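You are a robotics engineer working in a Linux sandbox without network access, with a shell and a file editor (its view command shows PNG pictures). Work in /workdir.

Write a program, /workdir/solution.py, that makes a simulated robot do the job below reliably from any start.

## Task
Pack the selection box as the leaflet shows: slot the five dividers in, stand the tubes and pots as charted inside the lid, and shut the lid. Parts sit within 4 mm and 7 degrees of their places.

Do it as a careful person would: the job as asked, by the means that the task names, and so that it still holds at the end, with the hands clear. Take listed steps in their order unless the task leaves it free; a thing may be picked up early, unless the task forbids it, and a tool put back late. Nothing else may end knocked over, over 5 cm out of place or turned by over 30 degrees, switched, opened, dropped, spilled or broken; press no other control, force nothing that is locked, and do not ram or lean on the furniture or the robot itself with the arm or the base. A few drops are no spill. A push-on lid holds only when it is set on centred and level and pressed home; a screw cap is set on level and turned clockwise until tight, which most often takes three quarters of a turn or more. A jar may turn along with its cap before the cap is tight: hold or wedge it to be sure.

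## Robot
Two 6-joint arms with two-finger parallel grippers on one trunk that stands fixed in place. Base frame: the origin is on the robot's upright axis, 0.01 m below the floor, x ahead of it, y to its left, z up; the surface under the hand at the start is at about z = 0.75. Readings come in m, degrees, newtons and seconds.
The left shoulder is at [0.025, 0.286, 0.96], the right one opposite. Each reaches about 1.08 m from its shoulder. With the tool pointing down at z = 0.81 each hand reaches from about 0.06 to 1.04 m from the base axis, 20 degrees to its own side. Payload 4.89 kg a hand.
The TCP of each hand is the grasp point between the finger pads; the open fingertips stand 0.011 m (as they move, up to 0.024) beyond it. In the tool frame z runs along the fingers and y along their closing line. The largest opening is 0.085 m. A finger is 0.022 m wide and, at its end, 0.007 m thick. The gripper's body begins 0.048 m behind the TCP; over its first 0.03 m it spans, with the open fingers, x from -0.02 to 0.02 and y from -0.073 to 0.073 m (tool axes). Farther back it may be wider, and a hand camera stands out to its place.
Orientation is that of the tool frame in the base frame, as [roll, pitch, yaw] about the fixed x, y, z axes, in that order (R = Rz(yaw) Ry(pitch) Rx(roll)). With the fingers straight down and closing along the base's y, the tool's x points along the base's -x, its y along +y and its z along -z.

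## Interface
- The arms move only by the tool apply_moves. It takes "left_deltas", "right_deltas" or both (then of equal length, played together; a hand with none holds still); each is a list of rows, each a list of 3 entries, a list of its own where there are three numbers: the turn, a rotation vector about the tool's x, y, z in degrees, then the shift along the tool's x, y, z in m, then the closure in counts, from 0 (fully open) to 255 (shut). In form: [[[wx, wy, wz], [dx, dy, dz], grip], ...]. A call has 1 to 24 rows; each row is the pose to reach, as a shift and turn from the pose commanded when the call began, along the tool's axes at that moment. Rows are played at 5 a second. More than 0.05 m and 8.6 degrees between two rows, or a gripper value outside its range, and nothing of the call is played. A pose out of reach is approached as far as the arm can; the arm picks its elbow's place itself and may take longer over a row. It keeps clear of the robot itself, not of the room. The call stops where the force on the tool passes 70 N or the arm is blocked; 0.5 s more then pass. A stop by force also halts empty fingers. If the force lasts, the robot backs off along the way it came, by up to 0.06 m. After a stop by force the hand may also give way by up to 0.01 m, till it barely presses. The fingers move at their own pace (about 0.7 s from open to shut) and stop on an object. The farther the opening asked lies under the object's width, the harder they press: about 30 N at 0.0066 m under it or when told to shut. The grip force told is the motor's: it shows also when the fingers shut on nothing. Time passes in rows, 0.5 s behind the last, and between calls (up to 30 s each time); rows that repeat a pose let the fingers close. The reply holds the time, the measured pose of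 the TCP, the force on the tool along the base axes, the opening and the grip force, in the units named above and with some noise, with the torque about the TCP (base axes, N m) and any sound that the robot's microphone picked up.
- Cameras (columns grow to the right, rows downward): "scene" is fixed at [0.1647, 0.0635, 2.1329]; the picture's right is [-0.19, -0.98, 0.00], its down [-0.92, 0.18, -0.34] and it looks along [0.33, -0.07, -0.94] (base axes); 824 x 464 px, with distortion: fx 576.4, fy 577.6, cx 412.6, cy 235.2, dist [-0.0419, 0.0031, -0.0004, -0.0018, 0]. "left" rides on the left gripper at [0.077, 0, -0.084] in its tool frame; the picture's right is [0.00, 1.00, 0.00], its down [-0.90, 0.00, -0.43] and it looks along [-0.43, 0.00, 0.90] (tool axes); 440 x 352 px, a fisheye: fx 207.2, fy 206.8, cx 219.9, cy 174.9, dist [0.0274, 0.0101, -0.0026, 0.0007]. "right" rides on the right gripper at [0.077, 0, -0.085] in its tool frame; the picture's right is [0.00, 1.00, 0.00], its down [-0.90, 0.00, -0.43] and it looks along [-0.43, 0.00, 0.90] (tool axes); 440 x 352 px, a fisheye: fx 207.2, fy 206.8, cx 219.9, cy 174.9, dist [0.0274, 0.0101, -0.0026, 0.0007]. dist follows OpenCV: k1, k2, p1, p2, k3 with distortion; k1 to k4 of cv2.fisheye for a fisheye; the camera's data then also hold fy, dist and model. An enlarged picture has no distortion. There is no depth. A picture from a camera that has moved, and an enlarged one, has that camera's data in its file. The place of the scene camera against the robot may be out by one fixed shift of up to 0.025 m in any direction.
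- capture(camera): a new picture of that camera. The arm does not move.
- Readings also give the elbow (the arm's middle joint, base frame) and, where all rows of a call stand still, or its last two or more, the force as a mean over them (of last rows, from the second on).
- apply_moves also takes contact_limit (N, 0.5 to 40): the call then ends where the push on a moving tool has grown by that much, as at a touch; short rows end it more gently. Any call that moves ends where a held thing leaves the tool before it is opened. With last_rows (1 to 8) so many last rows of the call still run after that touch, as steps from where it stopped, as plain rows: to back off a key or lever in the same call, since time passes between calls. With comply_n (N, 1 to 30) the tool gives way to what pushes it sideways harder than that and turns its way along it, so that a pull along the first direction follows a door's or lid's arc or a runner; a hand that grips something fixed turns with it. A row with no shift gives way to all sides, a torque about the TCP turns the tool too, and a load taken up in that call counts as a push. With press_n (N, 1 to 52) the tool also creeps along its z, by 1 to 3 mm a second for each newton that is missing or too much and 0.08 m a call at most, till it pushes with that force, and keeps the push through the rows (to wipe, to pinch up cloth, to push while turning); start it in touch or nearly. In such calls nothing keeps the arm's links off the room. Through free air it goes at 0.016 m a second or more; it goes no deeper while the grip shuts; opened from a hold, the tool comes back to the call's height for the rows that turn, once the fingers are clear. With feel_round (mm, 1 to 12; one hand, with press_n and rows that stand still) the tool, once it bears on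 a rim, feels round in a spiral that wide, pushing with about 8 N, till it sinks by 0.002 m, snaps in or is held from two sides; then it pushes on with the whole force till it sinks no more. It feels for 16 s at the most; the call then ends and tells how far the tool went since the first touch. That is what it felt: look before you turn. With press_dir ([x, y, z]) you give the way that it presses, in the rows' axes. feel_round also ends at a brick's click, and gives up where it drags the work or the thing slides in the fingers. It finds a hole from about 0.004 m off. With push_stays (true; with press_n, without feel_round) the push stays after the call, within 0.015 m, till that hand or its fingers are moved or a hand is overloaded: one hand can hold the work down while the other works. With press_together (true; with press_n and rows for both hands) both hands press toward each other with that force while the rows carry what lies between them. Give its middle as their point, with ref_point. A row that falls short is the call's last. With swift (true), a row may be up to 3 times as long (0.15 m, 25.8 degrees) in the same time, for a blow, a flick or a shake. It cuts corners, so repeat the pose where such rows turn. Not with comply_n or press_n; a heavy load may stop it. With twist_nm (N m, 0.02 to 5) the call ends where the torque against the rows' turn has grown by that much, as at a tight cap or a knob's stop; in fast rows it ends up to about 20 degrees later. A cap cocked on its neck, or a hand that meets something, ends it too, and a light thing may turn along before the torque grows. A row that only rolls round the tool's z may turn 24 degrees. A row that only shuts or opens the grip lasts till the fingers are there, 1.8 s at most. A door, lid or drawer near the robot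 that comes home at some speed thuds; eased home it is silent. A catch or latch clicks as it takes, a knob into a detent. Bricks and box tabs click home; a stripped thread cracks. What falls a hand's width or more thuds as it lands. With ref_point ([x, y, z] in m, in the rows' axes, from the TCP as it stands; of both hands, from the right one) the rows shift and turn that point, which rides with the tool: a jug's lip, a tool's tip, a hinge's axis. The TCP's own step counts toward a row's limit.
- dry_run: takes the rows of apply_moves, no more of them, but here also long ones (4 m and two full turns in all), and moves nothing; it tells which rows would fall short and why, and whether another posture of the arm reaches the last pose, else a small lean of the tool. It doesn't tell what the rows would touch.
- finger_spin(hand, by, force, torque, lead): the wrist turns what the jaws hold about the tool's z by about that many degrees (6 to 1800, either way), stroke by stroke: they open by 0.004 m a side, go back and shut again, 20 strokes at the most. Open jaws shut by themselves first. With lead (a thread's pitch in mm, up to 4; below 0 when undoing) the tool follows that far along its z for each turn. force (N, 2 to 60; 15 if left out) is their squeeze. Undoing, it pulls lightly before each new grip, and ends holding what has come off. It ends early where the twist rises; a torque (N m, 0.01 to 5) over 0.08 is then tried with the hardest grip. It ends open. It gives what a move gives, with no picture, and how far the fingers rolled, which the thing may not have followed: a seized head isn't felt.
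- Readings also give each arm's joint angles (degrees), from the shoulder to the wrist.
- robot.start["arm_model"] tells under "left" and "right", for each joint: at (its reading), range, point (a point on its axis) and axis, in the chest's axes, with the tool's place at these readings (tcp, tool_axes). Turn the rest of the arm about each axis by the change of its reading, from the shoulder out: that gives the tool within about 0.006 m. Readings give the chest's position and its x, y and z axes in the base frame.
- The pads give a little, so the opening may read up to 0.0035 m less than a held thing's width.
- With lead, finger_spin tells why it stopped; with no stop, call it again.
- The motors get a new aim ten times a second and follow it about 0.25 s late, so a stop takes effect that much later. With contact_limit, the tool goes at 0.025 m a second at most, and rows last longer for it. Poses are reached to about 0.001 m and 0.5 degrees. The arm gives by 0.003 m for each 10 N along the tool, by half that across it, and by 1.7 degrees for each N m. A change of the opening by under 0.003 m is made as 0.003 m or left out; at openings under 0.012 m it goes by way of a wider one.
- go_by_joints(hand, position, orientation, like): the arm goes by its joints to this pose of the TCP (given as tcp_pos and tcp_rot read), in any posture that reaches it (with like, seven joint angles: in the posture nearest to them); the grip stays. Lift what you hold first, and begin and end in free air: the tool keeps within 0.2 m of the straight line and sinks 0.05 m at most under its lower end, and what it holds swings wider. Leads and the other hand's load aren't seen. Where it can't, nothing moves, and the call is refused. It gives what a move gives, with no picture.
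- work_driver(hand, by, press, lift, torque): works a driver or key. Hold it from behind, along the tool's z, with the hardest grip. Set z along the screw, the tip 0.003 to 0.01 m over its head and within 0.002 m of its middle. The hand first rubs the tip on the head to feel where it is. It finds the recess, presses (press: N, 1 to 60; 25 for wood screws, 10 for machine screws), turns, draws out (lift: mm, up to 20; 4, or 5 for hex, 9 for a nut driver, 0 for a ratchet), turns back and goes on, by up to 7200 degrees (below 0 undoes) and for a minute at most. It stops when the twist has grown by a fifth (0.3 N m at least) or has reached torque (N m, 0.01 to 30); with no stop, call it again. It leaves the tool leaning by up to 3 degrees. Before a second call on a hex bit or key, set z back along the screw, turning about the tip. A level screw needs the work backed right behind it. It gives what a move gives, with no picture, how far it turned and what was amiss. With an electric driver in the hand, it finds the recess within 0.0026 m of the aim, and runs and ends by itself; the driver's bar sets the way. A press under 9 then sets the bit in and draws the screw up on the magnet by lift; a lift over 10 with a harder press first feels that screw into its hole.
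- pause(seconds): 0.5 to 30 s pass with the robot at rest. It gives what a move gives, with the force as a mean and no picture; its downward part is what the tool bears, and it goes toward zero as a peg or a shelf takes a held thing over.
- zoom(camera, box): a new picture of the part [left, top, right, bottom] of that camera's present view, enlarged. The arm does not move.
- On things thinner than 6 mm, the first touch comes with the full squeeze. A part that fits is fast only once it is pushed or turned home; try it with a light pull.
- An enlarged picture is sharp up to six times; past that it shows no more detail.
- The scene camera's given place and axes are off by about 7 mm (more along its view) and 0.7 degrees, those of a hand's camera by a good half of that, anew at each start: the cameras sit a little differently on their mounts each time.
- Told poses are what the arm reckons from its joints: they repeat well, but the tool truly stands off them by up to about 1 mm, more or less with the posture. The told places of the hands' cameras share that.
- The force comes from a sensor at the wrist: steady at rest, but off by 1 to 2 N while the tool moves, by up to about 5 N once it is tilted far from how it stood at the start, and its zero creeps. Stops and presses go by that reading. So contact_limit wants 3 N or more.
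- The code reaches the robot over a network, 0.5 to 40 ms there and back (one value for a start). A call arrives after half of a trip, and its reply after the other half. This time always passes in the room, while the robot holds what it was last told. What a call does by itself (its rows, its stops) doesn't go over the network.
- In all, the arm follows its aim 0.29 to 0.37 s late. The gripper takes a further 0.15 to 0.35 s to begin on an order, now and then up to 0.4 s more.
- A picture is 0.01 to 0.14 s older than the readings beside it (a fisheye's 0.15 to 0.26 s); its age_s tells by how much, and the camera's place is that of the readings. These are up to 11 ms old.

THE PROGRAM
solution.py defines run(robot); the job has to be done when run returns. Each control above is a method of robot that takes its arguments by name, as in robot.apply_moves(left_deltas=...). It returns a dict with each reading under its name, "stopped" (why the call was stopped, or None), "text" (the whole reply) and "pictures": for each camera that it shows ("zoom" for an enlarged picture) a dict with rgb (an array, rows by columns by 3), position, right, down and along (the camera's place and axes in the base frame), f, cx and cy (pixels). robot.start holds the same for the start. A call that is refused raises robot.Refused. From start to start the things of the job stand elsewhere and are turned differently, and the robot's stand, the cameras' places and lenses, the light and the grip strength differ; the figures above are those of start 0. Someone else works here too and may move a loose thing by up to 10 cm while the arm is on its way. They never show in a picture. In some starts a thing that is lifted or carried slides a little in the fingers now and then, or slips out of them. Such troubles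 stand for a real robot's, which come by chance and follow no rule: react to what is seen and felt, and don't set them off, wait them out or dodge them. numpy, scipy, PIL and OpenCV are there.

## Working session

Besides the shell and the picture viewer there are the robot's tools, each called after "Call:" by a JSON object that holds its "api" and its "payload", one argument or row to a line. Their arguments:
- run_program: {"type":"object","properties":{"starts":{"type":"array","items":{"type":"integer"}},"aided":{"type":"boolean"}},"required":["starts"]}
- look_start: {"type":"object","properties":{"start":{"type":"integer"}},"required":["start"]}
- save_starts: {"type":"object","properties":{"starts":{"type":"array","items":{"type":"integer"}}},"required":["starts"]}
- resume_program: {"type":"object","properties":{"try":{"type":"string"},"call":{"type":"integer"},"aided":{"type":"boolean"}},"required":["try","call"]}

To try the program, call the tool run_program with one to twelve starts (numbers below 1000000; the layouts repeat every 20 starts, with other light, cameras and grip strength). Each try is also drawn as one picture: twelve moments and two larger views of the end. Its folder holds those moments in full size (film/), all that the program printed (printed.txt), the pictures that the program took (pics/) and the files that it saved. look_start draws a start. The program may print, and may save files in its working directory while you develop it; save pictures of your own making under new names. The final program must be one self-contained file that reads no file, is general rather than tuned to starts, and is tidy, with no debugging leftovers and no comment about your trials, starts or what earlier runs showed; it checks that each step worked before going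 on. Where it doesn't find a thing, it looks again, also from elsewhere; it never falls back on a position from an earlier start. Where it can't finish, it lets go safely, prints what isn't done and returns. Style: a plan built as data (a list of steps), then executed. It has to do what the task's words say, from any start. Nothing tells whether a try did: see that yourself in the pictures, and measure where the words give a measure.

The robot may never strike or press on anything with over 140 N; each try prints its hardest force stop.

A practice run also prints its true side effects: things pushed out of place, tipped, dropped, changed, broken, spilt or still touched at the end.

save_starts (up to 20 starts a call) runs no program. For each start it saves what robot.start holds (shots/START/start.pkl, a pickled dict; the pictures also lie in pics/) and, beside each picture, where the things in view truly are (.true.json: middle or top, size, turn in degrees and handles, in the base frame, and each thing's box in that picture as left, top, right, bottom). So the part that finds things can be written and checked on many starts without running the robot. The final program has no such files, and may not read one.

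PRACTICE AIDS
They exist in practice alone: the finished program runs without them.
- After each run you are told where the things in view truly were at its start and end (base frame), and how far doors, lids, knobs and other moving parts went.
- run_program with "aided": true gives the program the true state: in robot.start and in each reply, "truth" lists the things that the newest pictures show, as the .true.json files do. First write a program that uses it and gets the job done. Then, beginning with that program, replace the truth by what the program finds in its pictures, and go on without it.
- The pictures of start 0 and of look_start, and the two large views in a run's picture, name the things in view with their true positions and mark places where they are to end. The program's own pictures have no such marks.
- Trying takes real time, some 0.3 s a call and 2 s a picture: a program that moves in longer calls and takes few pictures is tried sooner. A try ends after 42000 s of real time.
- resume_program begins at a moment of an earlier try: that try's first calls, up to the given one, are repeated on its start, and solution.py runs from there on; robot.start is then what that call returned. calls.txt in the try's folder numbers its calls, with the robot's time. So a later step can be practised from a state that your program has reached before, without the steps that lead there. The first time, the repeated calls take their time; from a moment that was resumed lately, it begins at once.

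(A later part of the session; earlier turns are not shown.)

```bash
cd /workdir && cat src/50_bench.py src/60_survey.py
```

```text
# ---------------------------------------------------------------- the bench and ways across it

class Bench:
    """What is known of the things on the bench, and how the arms get about between them."""

    def __init__(self, robot):
        self.arms = [Arm(robot, "left"), Arm(robot, "right")]
        self.table, self.box, self.holder, self.leaflet = NOMINAL_TABLE, None, None, None
        self.lid_angle = LID_OPEN
        self.dividers = [Divider("long divider", LONG_HALF)]
        self.dividers += [Divider("short divider", SHORT_HALF) for _ in SHORT_SEATS_X]
        self.sweets = {(kind, colour): Sweet(kind, colour) for kind in ("tube", "pot") for colour in IS_COLOUR}
        self.parts = self.dividers + list(self.sweets.values())

    def set_box(self, pose):
        for part in self.parts:
            if part.packed:
                part.pose = pose @ inverse(self.box) @ part.pose
        self.box = pose

    def lid(self, opened):
        """The lid's frame: origin on the hinge, the free edge toward -y, the top toward z."""
        return self.box @ shift(0, BOX_Y, BOX_TOP) @ turn("x", -opened)

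    def lid_solid(self, opened):
        return Solid(self.lid(opened), (-BOX_X, -2 * BOX_Y, 0), (BOX_X, 0, LID_DEPTH))

    def seats(self):
        """Where the dividers stand in the holder, the long one first."""
        return [self.holder @ shift(0, LONG_SEAT, HOLDER_TOP)] + [
            self.holder @ shift(x, SHORT_SEAT_Y, HOLDER_TOP) @ turn("z", 90) for x in SHORT_SEATS_X]

    def ground(self, point):
        """The height of what a thing at that point would stand on."""
        for pose, halves, height in ((self.box, (BOX_X, BOX_Y), BOX_FLOOR), (self.holder, HOLDER_HALF, HOLDER_TOP)):
            if pose is not None and (abs(apply(inverse(pose), point)[:2]) < halves).all():
                return self.table + height
        return self.table

    def holding(self, part):
        return next((arm for arm in self.arms if arm.load is part), None)

    def solids(self, *without):
        """All obstacles but the named fixtures and the given parts."""
        found = {"table": [Solid(np.eye(4), (-1, -2, 0), (2, 2, self.table))]}
        if self.box is None:
            found["unknown"] = [Solid(np.eye(4), (WORK_X[0], -2, 0), (2, 2, self.table + 0.27))]
        else:
            found["lid"] = [self.lid_solid(self.lid_angle)]
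            found["box"] = [Solid(self.box @ turn("z", yaw), low, (BOX_X, BOX_Y, BOX_TOP)) for yaw in (0, 180)
                            for low in ((BOX_X - WALL - RIB, -BOX_Y, 0), (-BOX_X, BOX_Y - WALL - RIB, 0))]
            found["box"].append(Solid(self.box, (-BOX_X, -BOX_Y, 0), (BOX_X, BOX_Y, BOX_FLOOR)))
        if self.holder is not None:
            found["holder"] = [Solid(self.holder, (-HOLDER_HALF, -HOLDER_HALF, 0),
                                     (HOLDER_HALF, HOLDER_HALF, HOLDER_TOP))]
            found["holder"] += [Solid(seat @ shift(x * side), (-0.011, -0.0085, 0), (0.011, 0.0085, 0.01))
                                for seat, x in zip(self.seats(), HOLDER_BLOCKS) for side in (-1, 1)]
        if self.leaflet is not None:
            found["leaflet"] = [Solid(self.leaflet @ turn("y", LEAFLET_LEAN), (0, -LEAFLET_HALF, 0),
                                      (0.15, LEAFLET_HALF, LEAFLET_LENGTH))]
        for part in self.parts:
            if part.pose is not None and not self.holding(part):
                found[part] = [part.solid()]
        return [solid for key, some in found.items() if key not in without for solid in some]

    def screens(self, *without):
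        return self.solids("unknown", "table", "holder", *without)

    def link_gaps(self, arm, poses, solids):
        links = arm.posture(poses)[2]
        return np.min([solid.gap(links) for solid in solids], (0, 2)) - LINK_RADIUS

    def gaps(self, arm, poses, body, solids):
        """For each tool pose, the least gap from the hand and arm to an obstacle."""
        return np.minimum(least_gaps(poses, body, solids), self.link_gaps(arm, poses, solids))

    def clearance(self, arm, poses, body, solids):
        """The same gaps, with -1 for poses that are out of reach."""
        poses = np.asarray(poses)
        gaps, reached = np.full(len(poses), -1.0), np.isfinite(arm.posture(poses)[0])
        gaps[reached] = self.gaps(arm, poses[reached], body, solids)
        return gaps

    def raised(self, arm, pose, height):
        """The pose lifted to a height over the bench, drawn in as far as the reach needs."""
        inward = unit((arm.shoulder - pose[:3, 3]) * (1, 1, 0))
        up = max(0.0, self.table + height - pose[2, 3]) * UP
        options = [shift(*up + inward * pull) @ pose for pull in np.arange(0, 0.25, 0.015)]
        return options[int(np.argmax(arm.posture(options, True)[0] < MAX_SPAN - 0.006))]

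    def climb(self, arm, pose, body, solids):
        """Short steps up from a tight spot, shifting and tilting the hand as room and reach need."""
        steps = np.array(list(itertools.product(*[(0, -0.01, 0.01)] * 2, (0.02, 0.005), *[(0, -5, 5)] * 2, [0])))
        gains = steps[:, 2] - 0.2 * norm(steps[:, :2]) - 0.0004 * norm(steps[:, 3:])
        changes, way = np.array([nudge(step) for step in steps]), []
        while pose[2, 3] < self.table + TRAVEL_HEIGHTS[-1]:
            options = shift(*pose[:3, 3]) @ changes @ frame(pose[:3, :3])
            room = np.minimum(self.gaps(arm, options, body, solids), 0.028)
            strain = np.clip(arm.posture(options, True)[0] - (MAX_SPAN - 0.012), 0, 1)
            pose = options[np.argmax(gains + 4 * room - 2 * strain)]
            way.append(pose)
        return way

    def routes(self, arm, goal, body, solids):
        """Lists of poses by which to get to the goal, the simplest first."""
        yield []
        for height in TRAVEL_HEIGHTS:
            yield [self.raised(arm, pose, height) for pose in (arm.aim, goal)]
        climbs = [[pose] + self.climb(arm, pose, body, solids) for pose in (arm.aim, goal)]
        for detour, height in itertools.product((False, True), TRAVEL_HEIGHTS):
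            up, down = (way[:1] + [pose for pose in way if pose[2, 3] < self.table + height] for way in climbs)
            middle = (0.55, 0.2 * arm.side, self.table + height)
            yield up + [frame(way[-1][:3, :3], middle) for way in (up, down) if detour] + down[::-1]

    def travel(self, arm, goal):
        """Takes the hand to the goal by the lowest way that is clear."""
        body = arm.body() if arm.load else np.vstack([arm.body(), arm.body(arm.opening)])
        solids, start = self.solids() + [self.other(arm).obstacle()], arm.aim
        end_gaps = self.gaps(arm, [start, goal], body, solids)
        best = (-np.inf, None)
        for vias in self.routes(arm, goal, body, solids):
            stops = [start] + vias + [goal]
            stops = [b for a, b in zip(stops, stops[1:]) if distance(a, b) > 1e-4 or angle(a, b) > 0.02]
            if not stops:
                return
            rows = np.array([row for a, b in zip([start] + stops, stops) for row in arm.leg(a, b, 0.015)])
            if not np.isfinite(arm.posture(rows, True)[0][3:]).all():
                continue
            wanted = np.min([np.minimum(0.024, gap + 0.15 * norm(rows[:, :3, 3] - end[:3, 3])) - 0.002
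                             for gap, end in zip(end_gaps, (start, goal))], 0)
            gaps = self.gaps(arm, rows, body, solids)
            slack = (gaps - wanted).min()
            if slack > best[0] and (gaps >= np.minimum(wanted, 0.003)).all():
                best = (slack, stops)
            if slack >= 0:
                break
        if best[1] is None:
            raise Trouble(f"no clear way for the {arm.name} hand")
        arm.move(*best[1])

    def park(self, arm):
        rest = shift(0.33, 0.64 * arm.side, NOMINAL_TABLE + 0.34) @ pointing(30 * arm.side)
        if distance(arm.aim, rest) > 0.02:
            self.travel(arm, rest)

    def go(self, arm, goal):
        """Takes the hand to the goal, with the other arm out of the way."""
        self.park(self.other(arm))
        self.travel(arm, goal)

    def come_near(self, arm, goal):
        """Takes the hand to the goal unless it is close to it already."""
        if distance(arm.aim, goal) > 0.01 or angle(arm.aim, goal) > 5:
            self.go(arm, goal)
            arm.settle()

    def other(self, arm):
        return self.arms[1 - self.arms.index(arm)]

    def viewpoints(self, arm, points, ranges, screens):
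        """Clear poses from which to look at the points: (tool pose, slant of the view, which show)."""
        middle, options = (points.min(0) + points.max(0)) / 2, []
        for heading, tilt, slant, far in itertools.product(range(0, 360, 30), (-25, 0, 18, 35), (8, 22), ranges):
            sight = apply(turn("y", -slant), (0, 0, far)) + arm.camera[:3, 3]
            options.append((shift(*middle) @ pointing(heading, tilt) @ shift(*-sight), abs(tilt + slant)))
        body, poses = arm.body(), [pose for pose, _ in options]
        clear = self.clearance(arm, poses, body, self.solids()) > 0.04
        clear &= arm.posture(poses)[0] < MAX_SPAN - 0.008
        for pose, slant in itertools.compress(options, clear):
            arm.lens.pose, arm.lens.screen = pose @ arm.camera, moved_balls(pose, body[:-1])
            yield pose, slant, arm.lens.sees(points, screens)

    def look_at(self, points, ranges, screens=None, arms=None, weights=None, slant=0, unlike=(), over=0.0):
        """Brings the best placed camera to where it sees most of the points, from another side
        than the views 'unlike' and with the hand at least 'over' the bench; returns the arm and its view."""
        weights = np.ones(len(points)) if weights is None else weights
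        middle, choices = points.mean(0), []
        for arm in arms or self.arms:
            for pose, view_slant, seen in self.viewpoints(arm, points, ranges, screens or self.screens()):
                if pose[2, 3] < self.table + over:
                    continue
                side = unit((pose @ arm.camera)[:3, 3] - middle)
                apart = min([norm(side - unit(view.eye - middle)) for view in unlike] + [0.8])
                choices.append((10 * (1 - weights[seen].sum() / weights.sum()) + abs(view_slant - slant) / 40
                                - 6 * apart + distance(arm.aim, pose) + angle(arm.aim, pose) / 200, arm, pose))
        if not choices:
            raise Trouble("no camera can be brought there")
        _, arm, pose = min(choices, key=lambda choice: choice[0])
        self.go(arm, pose)
        return arm, arm.picture(surround(points, 0.025))


def surround(points, margin):
    return (np.asarray(points)[:, None] + circle(margin, 0, 8)).reshape(-1, 3)


# ---------------------------------------------------------------- finding things

class Survey(Bench):
    """Finds the things and keeps track of them."""

    def __init__(self, robot):
        super().__init__(robot)
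        self.chart, self.landmarks = {}, None
        self.overviews = [View(p, white_gains(p["rgb"])) for p in robot.start["pictures"].values()]

    def overview(self, arm, x, y):
        self.go(arm, shift(x, y, self.table + 0.36) @ pointing(0))
        return arm.picture()

    def search(self, name, pattern, yaws, least):
        """The rough pose of a fixture: from the last overviews, or else from new ones."""
        stands = [(arm, x, y * arm.side) for x, y in ((0.55, 0.1), (0.7, 0.3)) for arm in self.arms]
        while True:
            if self.overviews:
                pose, score = spot(self.overviews, pattern, self.table, yaws)
                dbg('search', name, pose[:2, 3], yaw_of(pose), score)
                if score > least:
                    return pose
            if not stands:
                raise Trouble(f"the {name} is not to be seen")
            self.overviews = [self.overview(*stands.pop(0))]

    def fit_box(self, views, reach, height_error=0.0, mount_freedom=(0,) * 6, contents=()):
        freedom = (reach / 2, reach / 2, height_error, 0, 0, 200 * reach)
        fit = fit_outline(views, [BOX_SHAPE, *contents], self.box, freedom, reach,
                          self.screens("box", *self.dividers), mount_freedom=mount_freedom)
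        dbg('fit_box', apply(inverse(self.box), fit.pose[:3, 3]) * 1e3, wrap(yaw_of(fit.pose) - yaw_of(self.box)), fit.share, fit.count)
        return fit

    def measure_lid(self, view):
        """Updates how far the lid stands open, if the view shows it: a touch may have swung it."""
        fit = fit_outline([view], [LID_SHAPE], self.lid(self.lid_angle), (0, 0, 0, 5, 0, 0), 0.025)
        swing = inverse(self.box) @ fit.pose
        dbg('lid', math.degrees(math.atan2(swing[1, 2], swing[2, 2])), fit.share, fit.count)
        if fit.share > 0.4 and fit.count > 20:
            self.lid_angle = math.degrees(math.atan2(swing[1, 2], swing[2, 2]))

    def whiten(self, arm, view):
        """Balances the hand's camera on the grey bench around the box."""
        around = apply(self.box, lattice(np.linspace(-0.16, 0.16, 33), np.linspace(-0.09, 0.09, 19), [0]))
        shade = Solid(self.box, (-0.135, -0.065, -0.01), (0.135, 0.09, BOX_TOP))
        around = around[view.sees(around, [self.lid_solid(self.lid_angle), shade])]
        if len(around) > 20:
            arm.gains = arm.gains * view.whiten(around)

    def box_points(self):
        return apply(self.box, lattice(np.linspace(-BOX_X, BOX_X, 5), (-BOX_Y, 0, BOX_Y - 0.006), [BOX_TOP]))

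    def find_leaflet(self):
        yaws = range(-44, 45, 2)
        rough = self.search("leaflet", LEAFLET_PATTERN, yaws[::2], 0.45)
        points = apply(rough @ turn("y", LEAFLET_LEAN), lattice([0], np.linspace(-0.27, 0.27, 7), (-0.03, 0.1, 0.22)))
        _, view = self.look_at(points, (0.42, 0.5, 0.58), slant=30)
        pose, score = spot([view], LEAFLET_PATTERN, self.table, yaws)
        dbg('leaflet', pose[:2, 3], yaw_of(pose), score)
        if score < 0.45:
            self.overviews = []
            raise Trouble("the leaflet is not where it seemed to be")
        self.leaflet = pose

    def find_box(self):
        """Finds the box near its last place, or else wherever it is."""
        if self.box is None or not self.look_for_box(self.box):
            if not self.look_for_box(self.search("box", BOX_PATTERN, range(0, 360, 4), 0.35)):
                raise Trouble("the box is not where it seemed to be")

    def look_for_box(self, guess):
        """Measures the box's place if it is within some centimetres of the guess; returns whether it is."""
        last, fits = self.box, []
        self.set_box(guess)
        arm, view = self.look_at(surround(self.box_points(), 0.015), (0.33, 0.4), self.screens("box", *self.parts))
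        self.whiten(arm, view)
        for along in (0, -0.04, 0.04):
            self.set_box(guess @ shift(along))
            self.set_box(self.fit_box([view], 0.03, 0.015 * (last is None)).pose)
            fits.append(self.fit_box([view], 0.008, 0.015 * (last is None)))
        fit = max(fits, key=lambda one: one.share * one.count)
        if fit.share < 0.7:
            self.set_box(last)
            self.overviews = []
            return False
        self.set_box(fit.pose)
        self.table = self.box[2, 3]
        self.measure_lid(view)
        return True

    def track_box(self, view):
        """Brings the box's place up to date from a close view, with a wider look if it has moved."""
        grid = [Shape(apply(one.place, one.shapes[0].corners), (is_pale,), (0, BOX_TOP))
                for one in self.dividers if all(other.packed for other in self.dividers)]
        for looked in (False, True):
            fit = self.fit_box([view], 0.005, contents=grid)
            if fit.share > (0.42 if grid else 0.7) and distance(fit.pose, self.box) < 0.004:
                self.set_box(fit.pose)
                return
            if not looked:
                dbg('BOX MOVED?')
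                self.find_box()

    def calibrate(self, arm):
        """Finds how a hand's camera truly sits, from unlike views of the box."""
        views, used = [], []
        options = [(pose, seen.mean() - slant / 400) for pose, slant, seen
                   in self.viewpoints(arm, self.box_points(), (0.28, 0.36), self.screens("box"))]
        for _ in range(5):
            pose, _ = max(options, key=lambda option: 150 * option[1] + min(
                [angle(option[0], p) + 60 * norm(option[0][:3, 2] - p[:3, 2]) for p in used], default=0))
            used.append(pose)
        headings = arm.posture(used + [arm.aim])[1]
        order = np.argsort(headings[:-1])
        for k in order if headings[-1] < headings[:-1].mean() else order[::-1]:
            self.go(arm, used[k])
            views.append(arm.picture(surround(apply(self.box, BOX_SHAPE.corners), 0.025)))
            self.whiten(arm, views[-1])
        fit = self.fit_box(views, 0.016, 0.01, (0.004,) * 3 + (0.5,) * 3)
        dbg('mount', fit.remount[:3, 3] * 1e3, Rotation.from_matrix(fit.remount[:3, :3]).as_rotvec(degrees=True), 'box', fit.pose[:3, 3], yaw_of(fit.pose))
        if fit.share < 0.6:
            self.find_box()
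            raise Trouble("the views of the box do not agree")
        arm.mount, self.table = arm.mount @ fit.remount, fit.pose[2, 3]
        self.set_box(fit.pose)
        for view in views:
            self.scan(view)

    def read_chart(self):
        """Reads which sweet goes where: rings are tubes and discs are pots."""
        cells = list(itertools.product((1, -1), range(-2, 3)))
        marks = np.array([(0.045 * column, -0.0535 - 0.0208 * row, LID_DEPTH - WALL) for row, column in cells])
        lid = self.lid(self.lid_angle)
        rim = [Solid(lid, (-BOX_X, y, 0), (BOX_X, y + WALL, LID_DEPTH)) for y in (-2 * BOX_Y, -WALL)]
        rim.append(Solid(lid, (-BOX_X, -2 * BOX_Y, LID_DEPTH), (BOX_X, 0, LID_DEPTH + 0.01)))
        rim += [Solid(lid, (x, -2 * BOX_Y, 0), (x + WALL, 0, LID_DEPTH)) for x in (-BOX_X, BOX_X - WALL)]
        _, view = self.look_at(apply(lid, surround(marks, 0.01)), (0.28, 0.36), screens=rim, slant=50)
        for cell, mark in zip(cells, marks):
            ring, middle = (view.colours(apply(lid, mark + circle(r, 0))) for r in (0.01, 0.002))
            colour = max(IS_COLOUR, key=lambda name: IS_COLOUR[name](ring).mean())
            self.chart[cell] = ("pot" if IS_COLOUR[colour](middle).mean() > 0.5 else "tube", colour)
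            dbg('chart', cell, self.chart[cell], IS_COLOUR[colour](ring).mean(), IS_COLOUR[colour](middle).mean())
        if set(self.chart.values()) != set(self.sweets):
            raise Trouble("the chart could not be read")

    def find_holder(self):
        rough = self.search("divider holder", HOLDER_PATTERN, range(0, 90, 5), 0.3)
        points = apply(rough, lattice(*[np.linspace(-0.1, 0.1, 5)] * 2, [0.035]))
        _, view = self.look_at(points, (0.3, 0.38))
        self.holder = spot([view], HOLDER_PATTERN, self.table, range(0, 90, 3))[0]
        fit = fit_outline([view], [HOLDER_SHAPE], self.holder, (0.01, 0.01, 0, 0, 0, 5), 0.015, self.screens())
        dbg('fit_holder', fit.share, fit.count)
        if fit.share < 0.5:
            self.holder, self.overviews = None, []
            raise Trouble("the divider holder is not where it seemed to be")

        def filled(yaw):
            self.holder = fit.pose @ turn("z", yaw)
            top = lattice(np.linspace(-0.04, 0.04, 30), [0], [DIVIDER_HEIGHT])
            return sum(is_pale(view.colours(apply(seat, top))).mean() for seat in self.seats())
        dbg('filled', [round(filled(y), 2) for y in range(0, 360, 90)])
        self.holder = fit.pose @ turn("z", max(range(0, 360, 90), key=filled))
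        for divider, seat in zip(self.dividers, self.seats()):
            divider.pose = seat
        self.scan(view)

    def scan(self, view):
        """Updates the loose sweets from a view; returns those that it shows standing."""
        fits, screens = {}, self.screens(*self.parts)
        for kind, colour, point in cap_candidates(view, self.table + 0.0435):
            sweet = self.sweets[kind, colour]
            if sweet.packed or self.holding(sweet) or not view.sees([point], screens)[0]:
                continue
            fit = fit_outline([view], sweet.shapes, shift(*point[:2], self.ground(point)),
                              (0.004, 0.004, 0, 0, 0, 0), 0.005, screens)
            dbg('  cand', sweet.name, fit.pose[:3, 3], fit.share, fit.count)
            if fit.share > 0.45 and fit.count > (fits[sweet].count if sweet in fits else 45):
                fits[sweet] = fit
        for sweet, fit in fits.items():
            sweet.pose = fit.pose @ turn("z", 0 if sweet.pose is None else yaw_of(sweet.pose))
        return list(fits)

    def refit(self, view, part, reach=0.003):
        """Corrects a part's place on the level from a view; returns whether it showed there."""
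        about = shift(*(part.pose @ part.middle)[:3, 3]) @ turn("z", yaw_of(part.pose))
        freedom = np.array([reach, reach, 0, 0, 0, 1.5])
        if slope(part.pose[:3, 2]) < 5:     # a cap shows no turn, and a divider's edge hardly its ends
            freedom[0 if isinstance(part, Divider) else 5] = 0
        fit = fit_outline([view], part.shapes, part.pose, freedom, reach, self.screens(part), about)
        dbg('refit', part.name, (fit.pose - part.pose)[:2, 3] * 1e3, fit.share, fit.count, 'TRUE', true_off(part, fit.pose))
        shown = fit.share > 0.33 and fit.count > 25
        if shown:
            part.pose = fit.pose
        return shown

    def silhouette(self, view, part):
        match = part.colour_test(view.smooth)
        if isinstance(part, Divider):       # in the box and on the holder nothing else is pale
            for backdrop in (Solid(self.box, (0.004 - BOX_X, 0.004 - BOX_Y, 0.004), (BOX_X - 0.004, BOX_Y - 0.004, 0.028)),
                             Solid(self.holder, (-0.076, -0.076, 0.003), (0.076, 0.076, 0.005))):
                match |= is_pale(view.smooth) & np.isfinite(backdrop.entry(view.eye, view.rays()))
        others = [other for other in self.parts if other.colour_test is not part.colour_test]
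        return Silhouette(view, match, self.table, self.solids(part), self.screens("box", part, *others))

    def locate(self, part, near):
        """Works out how a part lies near a point from three views, if it is there."""
        size = np.ptp(part.skin[:, :3], axis=0).max()
        points, views = surround(surround([near], size / 3), 0.015 + size / 4), []
        for slant in (0, 40, 40):
            views.append(self.look_at(points, (0.2 + size / 3, 0.34), slant=slant, unlike=views)[1])
            self.scan(views[-1])
            if part.pose is not None:
                return
        part.pose = self.pose_in(views, part, near)

    def pose_in(self, views, part, near):
        """The pose near a point in which the views show the part, or None."""
        silhouettes = [self.silhouette(view, part) for view in views]
        grid = lattice(*[np.arange(-0.08, 0.08, 0.004) + x for x in near[:2]], self.table + np.arange(0, 0.07, 0.004))
        votes = sum(one.view.at(one.view.project(grid.reshape(-1, 18, 3)), cv2.blur(np.float32(one.mask), (15, 15)))
                    for one in silhouettes).ravel().astype(float) ** 4 + 1e-9
        chance = np.random.default_rng(0)
        guesses = np.array([shift(*middle) @ turn("z", chance.uniform(0, 360))
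                            @ turn("y", chance.choice((0, 0, chance.uniform(-70, 70))))
                            @ turn("x", chance.choice((0, 90, 90, 180, chance.uniform(0, 180))))
                            for middle in chance.choice(grid, 2500, p=votes / votes.sum())]) @ inverse(part.middle)
        pose, support = match_silhouettes(silhouettes, part.skin, guesses, self.table)
        fits = [fit_outline(views, part.shapes, guess, (0.002,) * 3 + (4,) * 3, 0.003, self.screens(), guess @ part.middle)
                for guess in (pose, part.flipped(pose))]
        fit = max(fits, key=lambda one: part.right_way_up(views, one.pose))
        dbg('LOCATE', part.name, support * 1e6, fit.share, fit.count, [round(float(part.right_way_up(views, f.pose)), 1) for f in fits], slope(fit.pose[:3, 2]), 'TRUE', true_off(part, fit.pose))
        if support < 1e-4 or fit.share < 0.4:
            return None
        if isinstance(part, Sweet):         # turned about its axis so that its x points up
            return fit.pose @ turn("z", math.degrees(math.atan2(fit.pose[2, 1], fit.pose[2, 0])))
        return fit.pose

    def find(self, parts, near, spread):
        """Looks over the bench, outward from a point, till each of the parts has been seen."""
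        places = bench_grid(self.table + 0.03, 0.03, (0.33, 1.15), (-0.6, 0.65)).reshape(-1, 3)
        fixtures = self.screens("box", *self.parts)
        places = places[np.min([solid.gap(places) for solid in fixtures], 0) > 0.01]
        odds, tried = np.exp(-norm((places - near)[:, :2]) / spread), []
        close = norm(places[:, None] - places) < 0.16
        for look in range(14):
            if all(part.pose is not None for part in parts):
                return
            group = close[(close @ odds).argmax()]
            _, view = self.look_at(places[group], (0.33, 0.42), fixtures, weights=odds[group], over=0.2)
            self.scan(view)
            shown = view.sees(surround(places, 0.015), fixtures).reshape(len(places), -1)
            odds[shown.all(1)] *= 0.01
            odds[group] *= 0.5
            for part in parts:
                if part.pose is None and (part.last_seen is not None or look > 5):
                    patches = self.silhouette(view, part).patches(self.table + 0.02, 1.5e-4)
                    dbg('patches', part.name, patches[:, :2])
                    for patch in sorted(patches, key=lambda point: norm(point - near))[:2]:
                        if part.pose is None and all(norm(patch - other) > 0.03 for other in tried):
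                            tried.append(patch)
                            self.locate(part, patch)
        missing = [part.name for part in parts if part.pose is None]
        if missing:
            raise Trouble("not to be seen: " + ", ".join(missing))

    def find_sweets(self):
        self.find(list(self.sweets.values()), self.box[:3, 3] + (0, -0.15, 0), 0.15)
        self.landmarks = np.array([part.pose[:2, 3] for part in self.parts] + list(self.box_points()[:, :2]))
```

```bash
cd /workdir && sed -n 1,330p src/70_pack.py
```

```text
# ---------------------------------------------------------------- choosing grips

# Ways up from a part: how far the hand first goes aside, how far its rise then slants, and
# whether it backs away from the lid as it rises.
STRAIGHT = ((0, 0, False),)
UPRIGHT = STRAIGHT + ((0, 0, True),)
SLANTING = UPRIGHT + ((0, 20, False), (0, -20, False))
FROM_UNDER_THE_LID = tuple((aside, 0, False) for aside in (-0.07, -0.045, -0.025, 0.025, 0.045, 0.07))


@dataclass
class Stand:
    """How a hand comes down on a part, or on the part's place."""
    tool: np.ndarray       # the tool's pose in the frame of the part or place
    aside: np.ndarray      # from there to where the hand begins to rise
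    lift: np.ndarray       # from there to where it hovers
    cost: float
    opening: float = 0.0
    heading: float = 0.0

    def low(self, pose):
        return pose @ self.tool

    def knee(self, pose):
        return shift(*self.aside) @ self.low(pose)

    def high(self, pose):
        return shift(*self.lift) @ self.knee(pose)


class Planner(Survey):
    """Chooses the arm, the grip and the way for each carry."""

    def lean(self, pose):
        """How far the way up from a pose goes aside for each metre: the open lid overhangs its back."""
        x, y, _ = apply(inverse(self.box), pose[:3, 3])
        return 0.45 * self.box[:3, 1] * (abs(x) < BOX_X + 0.08 and BOX_Y < y < 0.2)

    def stands(self, arm, part, pose, grasp, openings, ways=STRAIGHT):
        """The clear ways to have the hand, with this grasp, on the part if it were at the pose."""
        options, lean = [], self.lean(pose)
        for yaw, (aside, slant, backs) in itertools.product(part.yaws, ways):
            tool = turn("z", yaw) @ grasp.tool
            _, closing, along = (pose @ tool)[:3, :3].T
            across = unit(np.cross(closing, UP))
            rise = np.cross(across, closing)
            off_the_lid = aside * across @ self.box[:3, 1] >= 0.7 * abs(aside) and (lean.any() or not backs)
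            if slope(-along) < 66 and rise[2] > 0.55 and off_the_lid:
                knee = aside * across + (0.1 * abs(aside) + 0.012 * backs) * rise
                lift = 0.05 * (rise + math.tan(math.radians(slant)) * across + backs * lean)
                cost = (abs(slant) + slope(-along)) / 30 + 3 * abs(closing[2]) + 30 * norm(knee)
                options.append(Stand(tool, knee, lift, cost))
        if not options:
            return []
        paths = np.array([[shift(*grasp.graze * unit(o.lift) + a * o.aside + b * o.lift) @ o.low(pose)
                           for a, b in ((0, 0), (1, 0), (1, 0.33), (1, 0.67), (1, 1))] for o in options])
        spans, headings, _ = arm.posture(paths.reshape(-1, 4, 4))
        spans, headings = spans.reshape(-1, 5).max(1), headings[::5]
        reached = np.flatnonzero(np.isfinite(spans))
        if not len(reached):
            return []
        paths, found = paths[reached], []
        beyond = [shift(*rise * (UP + lean)) @ paths[:, -1:] for rise in (0.04, 0.08)]
        onward = np.concatenate([paths, *beyond], 1)
        load = moved_balls(inverse(grasp.tool), part.balls)
        fixed, tall = self.solids(part, "lid"), self.solids(part, "lid", "table", "box", "holder", *self.dividers)
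        lid, first = [self.lid_solid(self.lid_angle)], int(ways is FROM_UNDER_THE_LID)
        rest_clear = ((least_gaps(paths, load, tall).min(1) > -0.003)
                      & (least_gaps(onward[:, first:], load, lid).min(1) > 0.002)
                      & (self.link_gaps(arm, paths[:, 0], lid) > 0.005))
        for rank, opening in enumerate(openings):
            hand = arm.body(opening)
            to_lid = least_gaps(onward, hand, lid)
            push = np.maximum(0.004 - to_lid[:, 0], 0)
            if first:       # the light box gives way to a hand that meets its lid from behind
                to_lid[:, 0] = np.where(push < 0.035, 0.05, 0)
            least = self.clearance(arm, paths.reshape(-1, 4, 4), hand, fixed).reshape(-1, 5).min(1)
            room = np.minimum(least_gaps(paths, hand, tall).min(1), to_lid.min(1) - 0.002)
            clear = (np.minimum(least, room) > 0.0015) & rest_clear
            costs = (rank + 0.02 / np.clip(room, 0.001, 0.025) + 500 * push
                     + 100 * np.maximum(spans[reached] - 0.8, 0))
            found += [replace(options[k], cost=options[k].cost + cost, opening=opening, heading=headings[k])
                      for k, cost in zip(reached[clear], costs[clear])]
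        return found

    def ways_down(self, arm, part, grasp, poses):
        """The (stand, pose) pairs with which a part so held can be set down at one of the poses."""
        return [(stand, pose) for pose in poses for stand in self.stands(arm, part, pose, grasp, [grasp.release])]

    def best_way_down(self, arm, poses):
        heading = arm.posture([arm.aim])[1][0]
        return min(self.ways_down(arm, arm.load, arm.grasp, poses), default=None,
                   key=lambda way: carry_cost(heading, way[0]))

    def free_spots(self, part, near):
        """Some bare spots between the things on the bench, within reach of both arms if may be."""
        border = cv2.convexHull(np.float32(self.landmarks))
        spots = np.array([spot for spot in bench_grid(self.table, 0.02).reshape(-1, 3)
                          if cv2.pointPolygonTest(border, spot[:2].tolist(), False) >= 0])
        room = np.min([solid.gap(spots + z * UP) for solid in self.solids("table", part) for z in (0.01, 0.1)], 0)
        reach = np.max([norm((spots - arm.shoulder)[:, :2]) for arm in self.arms], 0)
        costs = 2 * norm((spots - near)[:, :2]) + 10 * np.maximum(reach - 0.85, 0) - 40 * np.minimum(room, 0.1)
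        for _ in range(3):
            best = spots[costs.argmin()]
            costs[norm(spots - best) < 0.07] = np.inf
            yield best

    def rests(self, part, near):
        """Lists of poses at which the part may be left on the bench, the better kind first."""
        spots, solids = list(self.free_spots(part, near)), self.solids("table", part)
        for attitudes in part.attitudes():
            poses = np.array([shift(*spot) @ attitude for spot in spots for attitude in attitudes])
            yield poses[least_gaps(poses, part.balls, solids) > 0.015]

    def final_grasps(self, arm, part):
        """The grasps with which the arm can put the part in its place, at the cost of doing so."""
        found = []
        for grasp in part.grasps():
            costs = [stand.cost for stand, _ in self.ways_down(arm, part, grasp, [self.box @ part.place])]
            found += [replace(grasp, tool=turn("z", yaw) @ grasp.tool, cost=grasp.cost + min(costs))
                      for yaw in part.yaws if costs]
        return sorted(found, key=lambda grasp: grasp.cost)

    def second_grasps(self, giver, grasp, finals):
        """Those of the grasps 'finals' that the other hand can take beside the giver's."""
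        first = [Cluster(moved_balls(grasp.tool @ shift(z=-back), giver.body(grasp.release))) for back in (0, 0.02)]
        for final in finals:
            way = [final.tool @ shift(z=-back) for back in (0, 0.02, 0.05)]
            if (least_gaps(way, self.other(giver).body(final.openings[0]), first).min() > 0.007
                    and grasp.tool[:3, 2] @ final.tool[:3, 2] < 0.6):
                yield final

    def meeting(self, giver, final):
        """The best pose in the air for the giver's part to be taken over at, or None."""
        taker, tools = self.other(giver), (giver.grasp.tool, final.tool)
        apart = unit(tools[0][:3, 2] - tools[1][:3, 2])
        third = unit(np.cross(apart, tools[0][:3, 2] + tools[1][:3, 2] + 0.01 * tools[0][:3, 1]))
        level = frame(np.array([giver.side * third, -giver.side * apart, np.cross(apart, third)]))
        choices = list(itertools.product(self.free_spots(giver.load, np.array([0.55, 0, 0])), (0.08, 0.12, 0.17, 0.24),
                                         (0, 25, -25, 50, -50), (0, -25, 25, -50), (0, 20, -20)))
        poses = np.array([shift(*spot + z * UP) @ turn("z", yaw) @ turn("y", pitch) @ turn("x", roll) @ level
                          for spot, z, yaw, pitch, roll in choices])
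        costs = np.array([15 * z + (abs(yaw) + abs(pitch) + abs(roll)) / 50 for _, z, yaw, pitch, roll in choices])
        links = []
        for arm, tool, body in zip((giver, taker), tools, (giver.body(), taker.body(0.03))):
            for back in (0.06, 0):
                at = poses @ tool @ shift(z=-back)
                spans, _, centres = arm.posture(at)
                costs[(self.clearance(arm, at, body, self.solids()) < 0.025) | (spans > 0.8)] = np.inf
            links.append(centres)
        costs[norm(links[0][:, :, None] - links[1][:, None]).min((1, 2)) < 0.16] = np.inf
        return poses[costs.argmin()] if np.isfinite(costs.min()) else None

    def best_pick(self, part, grasps, ways, onward):
        """The best (arm, grasp, stand) to take the part with, given what it costs to go on."""
        best = (np.inf, None)
        for grasp, arm in itertools.product(grasps, self.arms):
            base = grasp.cost + distance(arm.aim, part.pose)
            tilt = min(slope(-(part.pose @ turn("z", yaw) @ grasp.tool)[:3, 2]) for yaw in part.yaws)
            if base + 1.6 + tilt / 30 < best[0]:
                picks = self.stands(arm, part, part.pose, grasp, grasp.openings, ways)
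                if picks and base + 0.8 + min(pick.cost for pick in picks) < best[0]:
                    for pick, cost in zip(picks, onward(arm, grasp, picks)):
                        if base + pick.cost + cost < best[0]:
                            best = (base + pick.cost + cost, (arm, grasp, pick))
        return best[1]

    def plan_pick(self, part):
        """Takes the part so that it can go straight in, else to the other hand, else to a bare spot."""
        def down_at(poses):
            def costs(arm, grasp, picks):
                puts = [stand for stand, _ in self.ways_down(arm, part, grasp, poses)]
                return [min((carry_cost(pick.heading, put) for put in puts), default=np.inf) for pick in picks]
            return costs

        def handed_over(finals):
            def costs(arm, grasp, picks):
                final = next(self.second_grasps(arm, grasp, finals[arm]), None)
                return [final.cost + abs(pick.heading) / 200 if final else np.inf for pick in picks]
            return costs

        def schemes(ways):
            """The grasps to choose from and what it costs to go on with them, the simplest first."""
            grasps = part.grasps() + part.odd_grasps()
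            if slope(part.pose[:3, 2]) < 25:
                yield part.grasps(), down_at([self.box @ part.place])
            if isinstance(part, Divider):
                yield grasps, handed_over({arm: self.final_grasps(self.other(arm), part) for arm in self.arms})
            for rests in self.rests(part, part.pose[:3, 3]):
                yield grasps, down_at(rests)

        for ways in (SLANTING if isinstance(part, Sweet) else UPRIGHT, FROM_UNDER_THE_LID):
            for grasps, onward in schemes(ways):
                plan = self.best_pick(part, grasps, ways, onward)
                if plan:
                    return plan
        raise Trouble(f"no hand can get at the {part.name}")


def carry_cost(heading, put):
    return put.cost + abs(put.heading - heading) / 60 + abs(put.heading) / 300


# ---------------------------------------------------------------- packing

class Packer(Planner):
    """Carries the parts to their places and shuts the lid."""

    def approach(self, arm, part, stand):
        """Brings the hand over a loose part; returns whether it and its neighbours are as thought."""
        before = {other: other.pose for other in self.parts}
        outline = apply(part.pose, part.balls[:, :3])
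        eye = (stand.high(part.pose) @ arm.camera)[:3, 3]
        hidden = self.lid_solid(self.lid_angle).hides(eye, outline).mean() > 0.15 or norm(stand.aside) > 0
        arm.opening = stand.opening
        if hidden or slope(unit(eye - part.pose[:3, 3])) > 60:
            view = self.look_at(surround(outline, 0.01), (0.2, 0.28, 0.36), self.screens(part), [arm])[1]
        else:
            self.go(arm, stand.high(part.pose))
            view = arm.picture(surround(outline, 0.05 if isinstance(part, Sweet) else 0.02))
        if part not in self.scan(view) and not self.refit(view, part):
            part.lose(part.pose)
            return False
        for other, pose in before.items():
            if other.pose is not None and (pose is None or distance(pose, other.pose) > 0.006):
                return False
        self.come_near(arm, stand.high(part.pose))
        return True

    def take(self, part):
        """Finds the part, picks it up and returns the arm that holds it."""
        for _ in range(4):
            if part.pose is None:
                self.find([part], part.last_seen, 0.06)
            if self.lean(part.pose).any():
                self.find_box()
            arm, grasp, stand = self.plan_pick(part)
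            dbg('PLAN', part.name, arm.name, stand.cost, 'tilt', slope(-stand.low(part.pose)[:3, 2]), 'w', grasp.width, grasp.tool[0, 3], stand.heading, stand.opening, stand.aside)
            if self.approach(arm, part, stand):
                break
            dbg('MOVED', part.name)
        else:
            raise Trouble(f"the {part.name} could not be made out")
        low, knee, high = stand.low(part.pose), stand.knee(part.pose), stand.high(part.pose)
        way = (knee, low) if norm(stand.aside) else (low,)
        touched = any(arm.feel(goal, 5 if grasp.graze else 8, 0.002 if grasp.graze else 0.005) for goal in way)
        short = distance(arm.pose, low)
        if touched and short < grasp.graze + 0.003:
            arm.move(shift(*0.0015 * unit(stand.lift)) @ arm.pose, stride=0.003)
        held = short < grasp.graze + 0.003 and arm.seize(part, grasp)
        dbg('gripped', touched, short, arm.width, arm.reading[arm.name + '_finger_force'])
        if held:
            self.correct_hold(arm, low @ inverse(grasp.tool))
        else:
            arm.grip(stand.opening)
            part.lose(part.pose)
        arm.move(*way[:-1], high, stride=0.015)
        if norm(stand.aside[:2]) > 0.02:
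            self.find_box()
        if not held:
            raise Trouble(f"the fingers missed the {part.name}")
        return arm

    def correct_hold(self, arm, pose):
        """Takes it that the held part is at the pose, as far as it can be between the pads."""
        pads = arm.pose @ shift(z=0.015)
        change = inverse(pads) @ pose @ inverse(arm.load_pose) @ pads
        pitch = math.degrees(math.atan2(change[0, 2], change[2, 2]))
        slide = pads @ shift(change[0, 3], 0, change[2, 3]) @ turn("y", pitch) @ inverse(pads)
        arm.grasp.tool = inverse(slide @ arm.load_pose) @ arm.pose

    def check_hold(self, arm, other_views=()):
        """Sees how the part sits in the fingers, for it may have slid."""
        part = arm.load
        view = arm.picture(surround(apply(arm.load_pose, part.balls[:, :3]), 0.015), of_load=True)
        edge_on = arm.grasp.width < 2 * CARD and not other_views
        freedom = (0.003, 0.0005, 0.0005, 0.3, 0, 0.3) if edge_on else (0.002, 0.0005, 0.004, 0.3, 4, 0.3)
        fits = [fit_outline([view, *other_views], part.shapes, shift(z=-slid) @ arm.load_pose, freedom, 0.005,
                            about=arm.pose @ shift(z=0.015)) for slid in ((0,) if edge_on else (0, 0.004))]
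        fit = max(fits, key=lambda one: one.count)
        dbg('in_hand', part.name, apply(inverse(arm.load_pose), fit.pose[:3, 3]) * 1e3, angle(arm.load_pose, fit.pose), fit.share, fit.count, 'was', true_off(part, arm.load_pose), 'TRUE', true_off(part, fit.pose))
        if fit.share > 0.4:
            self.correct_hold(arm, fit.pose)

    def hand_over(self, giver):
        """Passes a divider to the other hand, held ready to go in; returns whether that can be done."""
        part, taker = giver.load, self.other(giver)
        finals = self.second_grasps(giver, giver.grasp, self.final_grasps(taker, part))
        meetings = ((final, self.meeting(giver, final)) for final in itertools.islice(finals, 6))
        final, pose = next((one for one in meetings if one[1] is not None), (None, None))
        if final is None:
            return False
        dbg('HANDOVER', giver.name, pose[:3, 3], final.tool[:3, 3])
        self.go(giver, pose @ giver.grasp.tool)
        taker.opening = final.openings[0]
        self.travel(taker, pose @ final.tool @ shift(z=-0.06))
        view = taker.picture(surround(apply(pose, part.balls[:, :3]), 0.025))
        view.screen = np.vstack([view.screen, moved_balls(giver.pose, giver.body(giver.width))])
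        self.check_hold(giver, [view])
        grip = giver.load_pose @ final.tool
        if taker.feel(grip, 5, 0.005) or not taker.seize(part, final):
            taker.grip(final.openings[0])
            taker.move(grip @ shift(z=-0.06), stride=0.015)
            raise Trouble(f"the {part.name} could not be handed over")
        giver.let_go()
        giver.move(giver.aim @ shift(z=-0.06), stride=0.015)
        return True

    def lower(self, arm, low, limits=(6,)):
        """Lowers the load till it bears, harder while it is far up; returns how far over 'low' it is."""
        if not arm.feel(shift(z=0.04) @ low, 6):
            arm.settle()
        for limit in limits:
            arm.feel(shift(z=-0.003) @ low, limit)
            dbg('seat', (arm.pose[:3, 3] - low[:3, 3]) * 1e3, arm.width)
            if arm.pose[2, 3] - low[2, 3] < 0.017:
                break
        return arm.pose[2, 3] - low[2, 3]

    def leave(self, arm, stand, pose):
        part = arm.load
        arm.let_go()
        part.pose = pose
        arm.move(shift(*stand.lift) @ arm.aim, stride=0.015)

    def put_aside(self, arm):
        """Sets the load down on a bare spot of the bench."""
        ways = (self.best_way_down(arm, rests) for rests in self.rests(arm.load, arm.load_pose[:3, 3]))
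```

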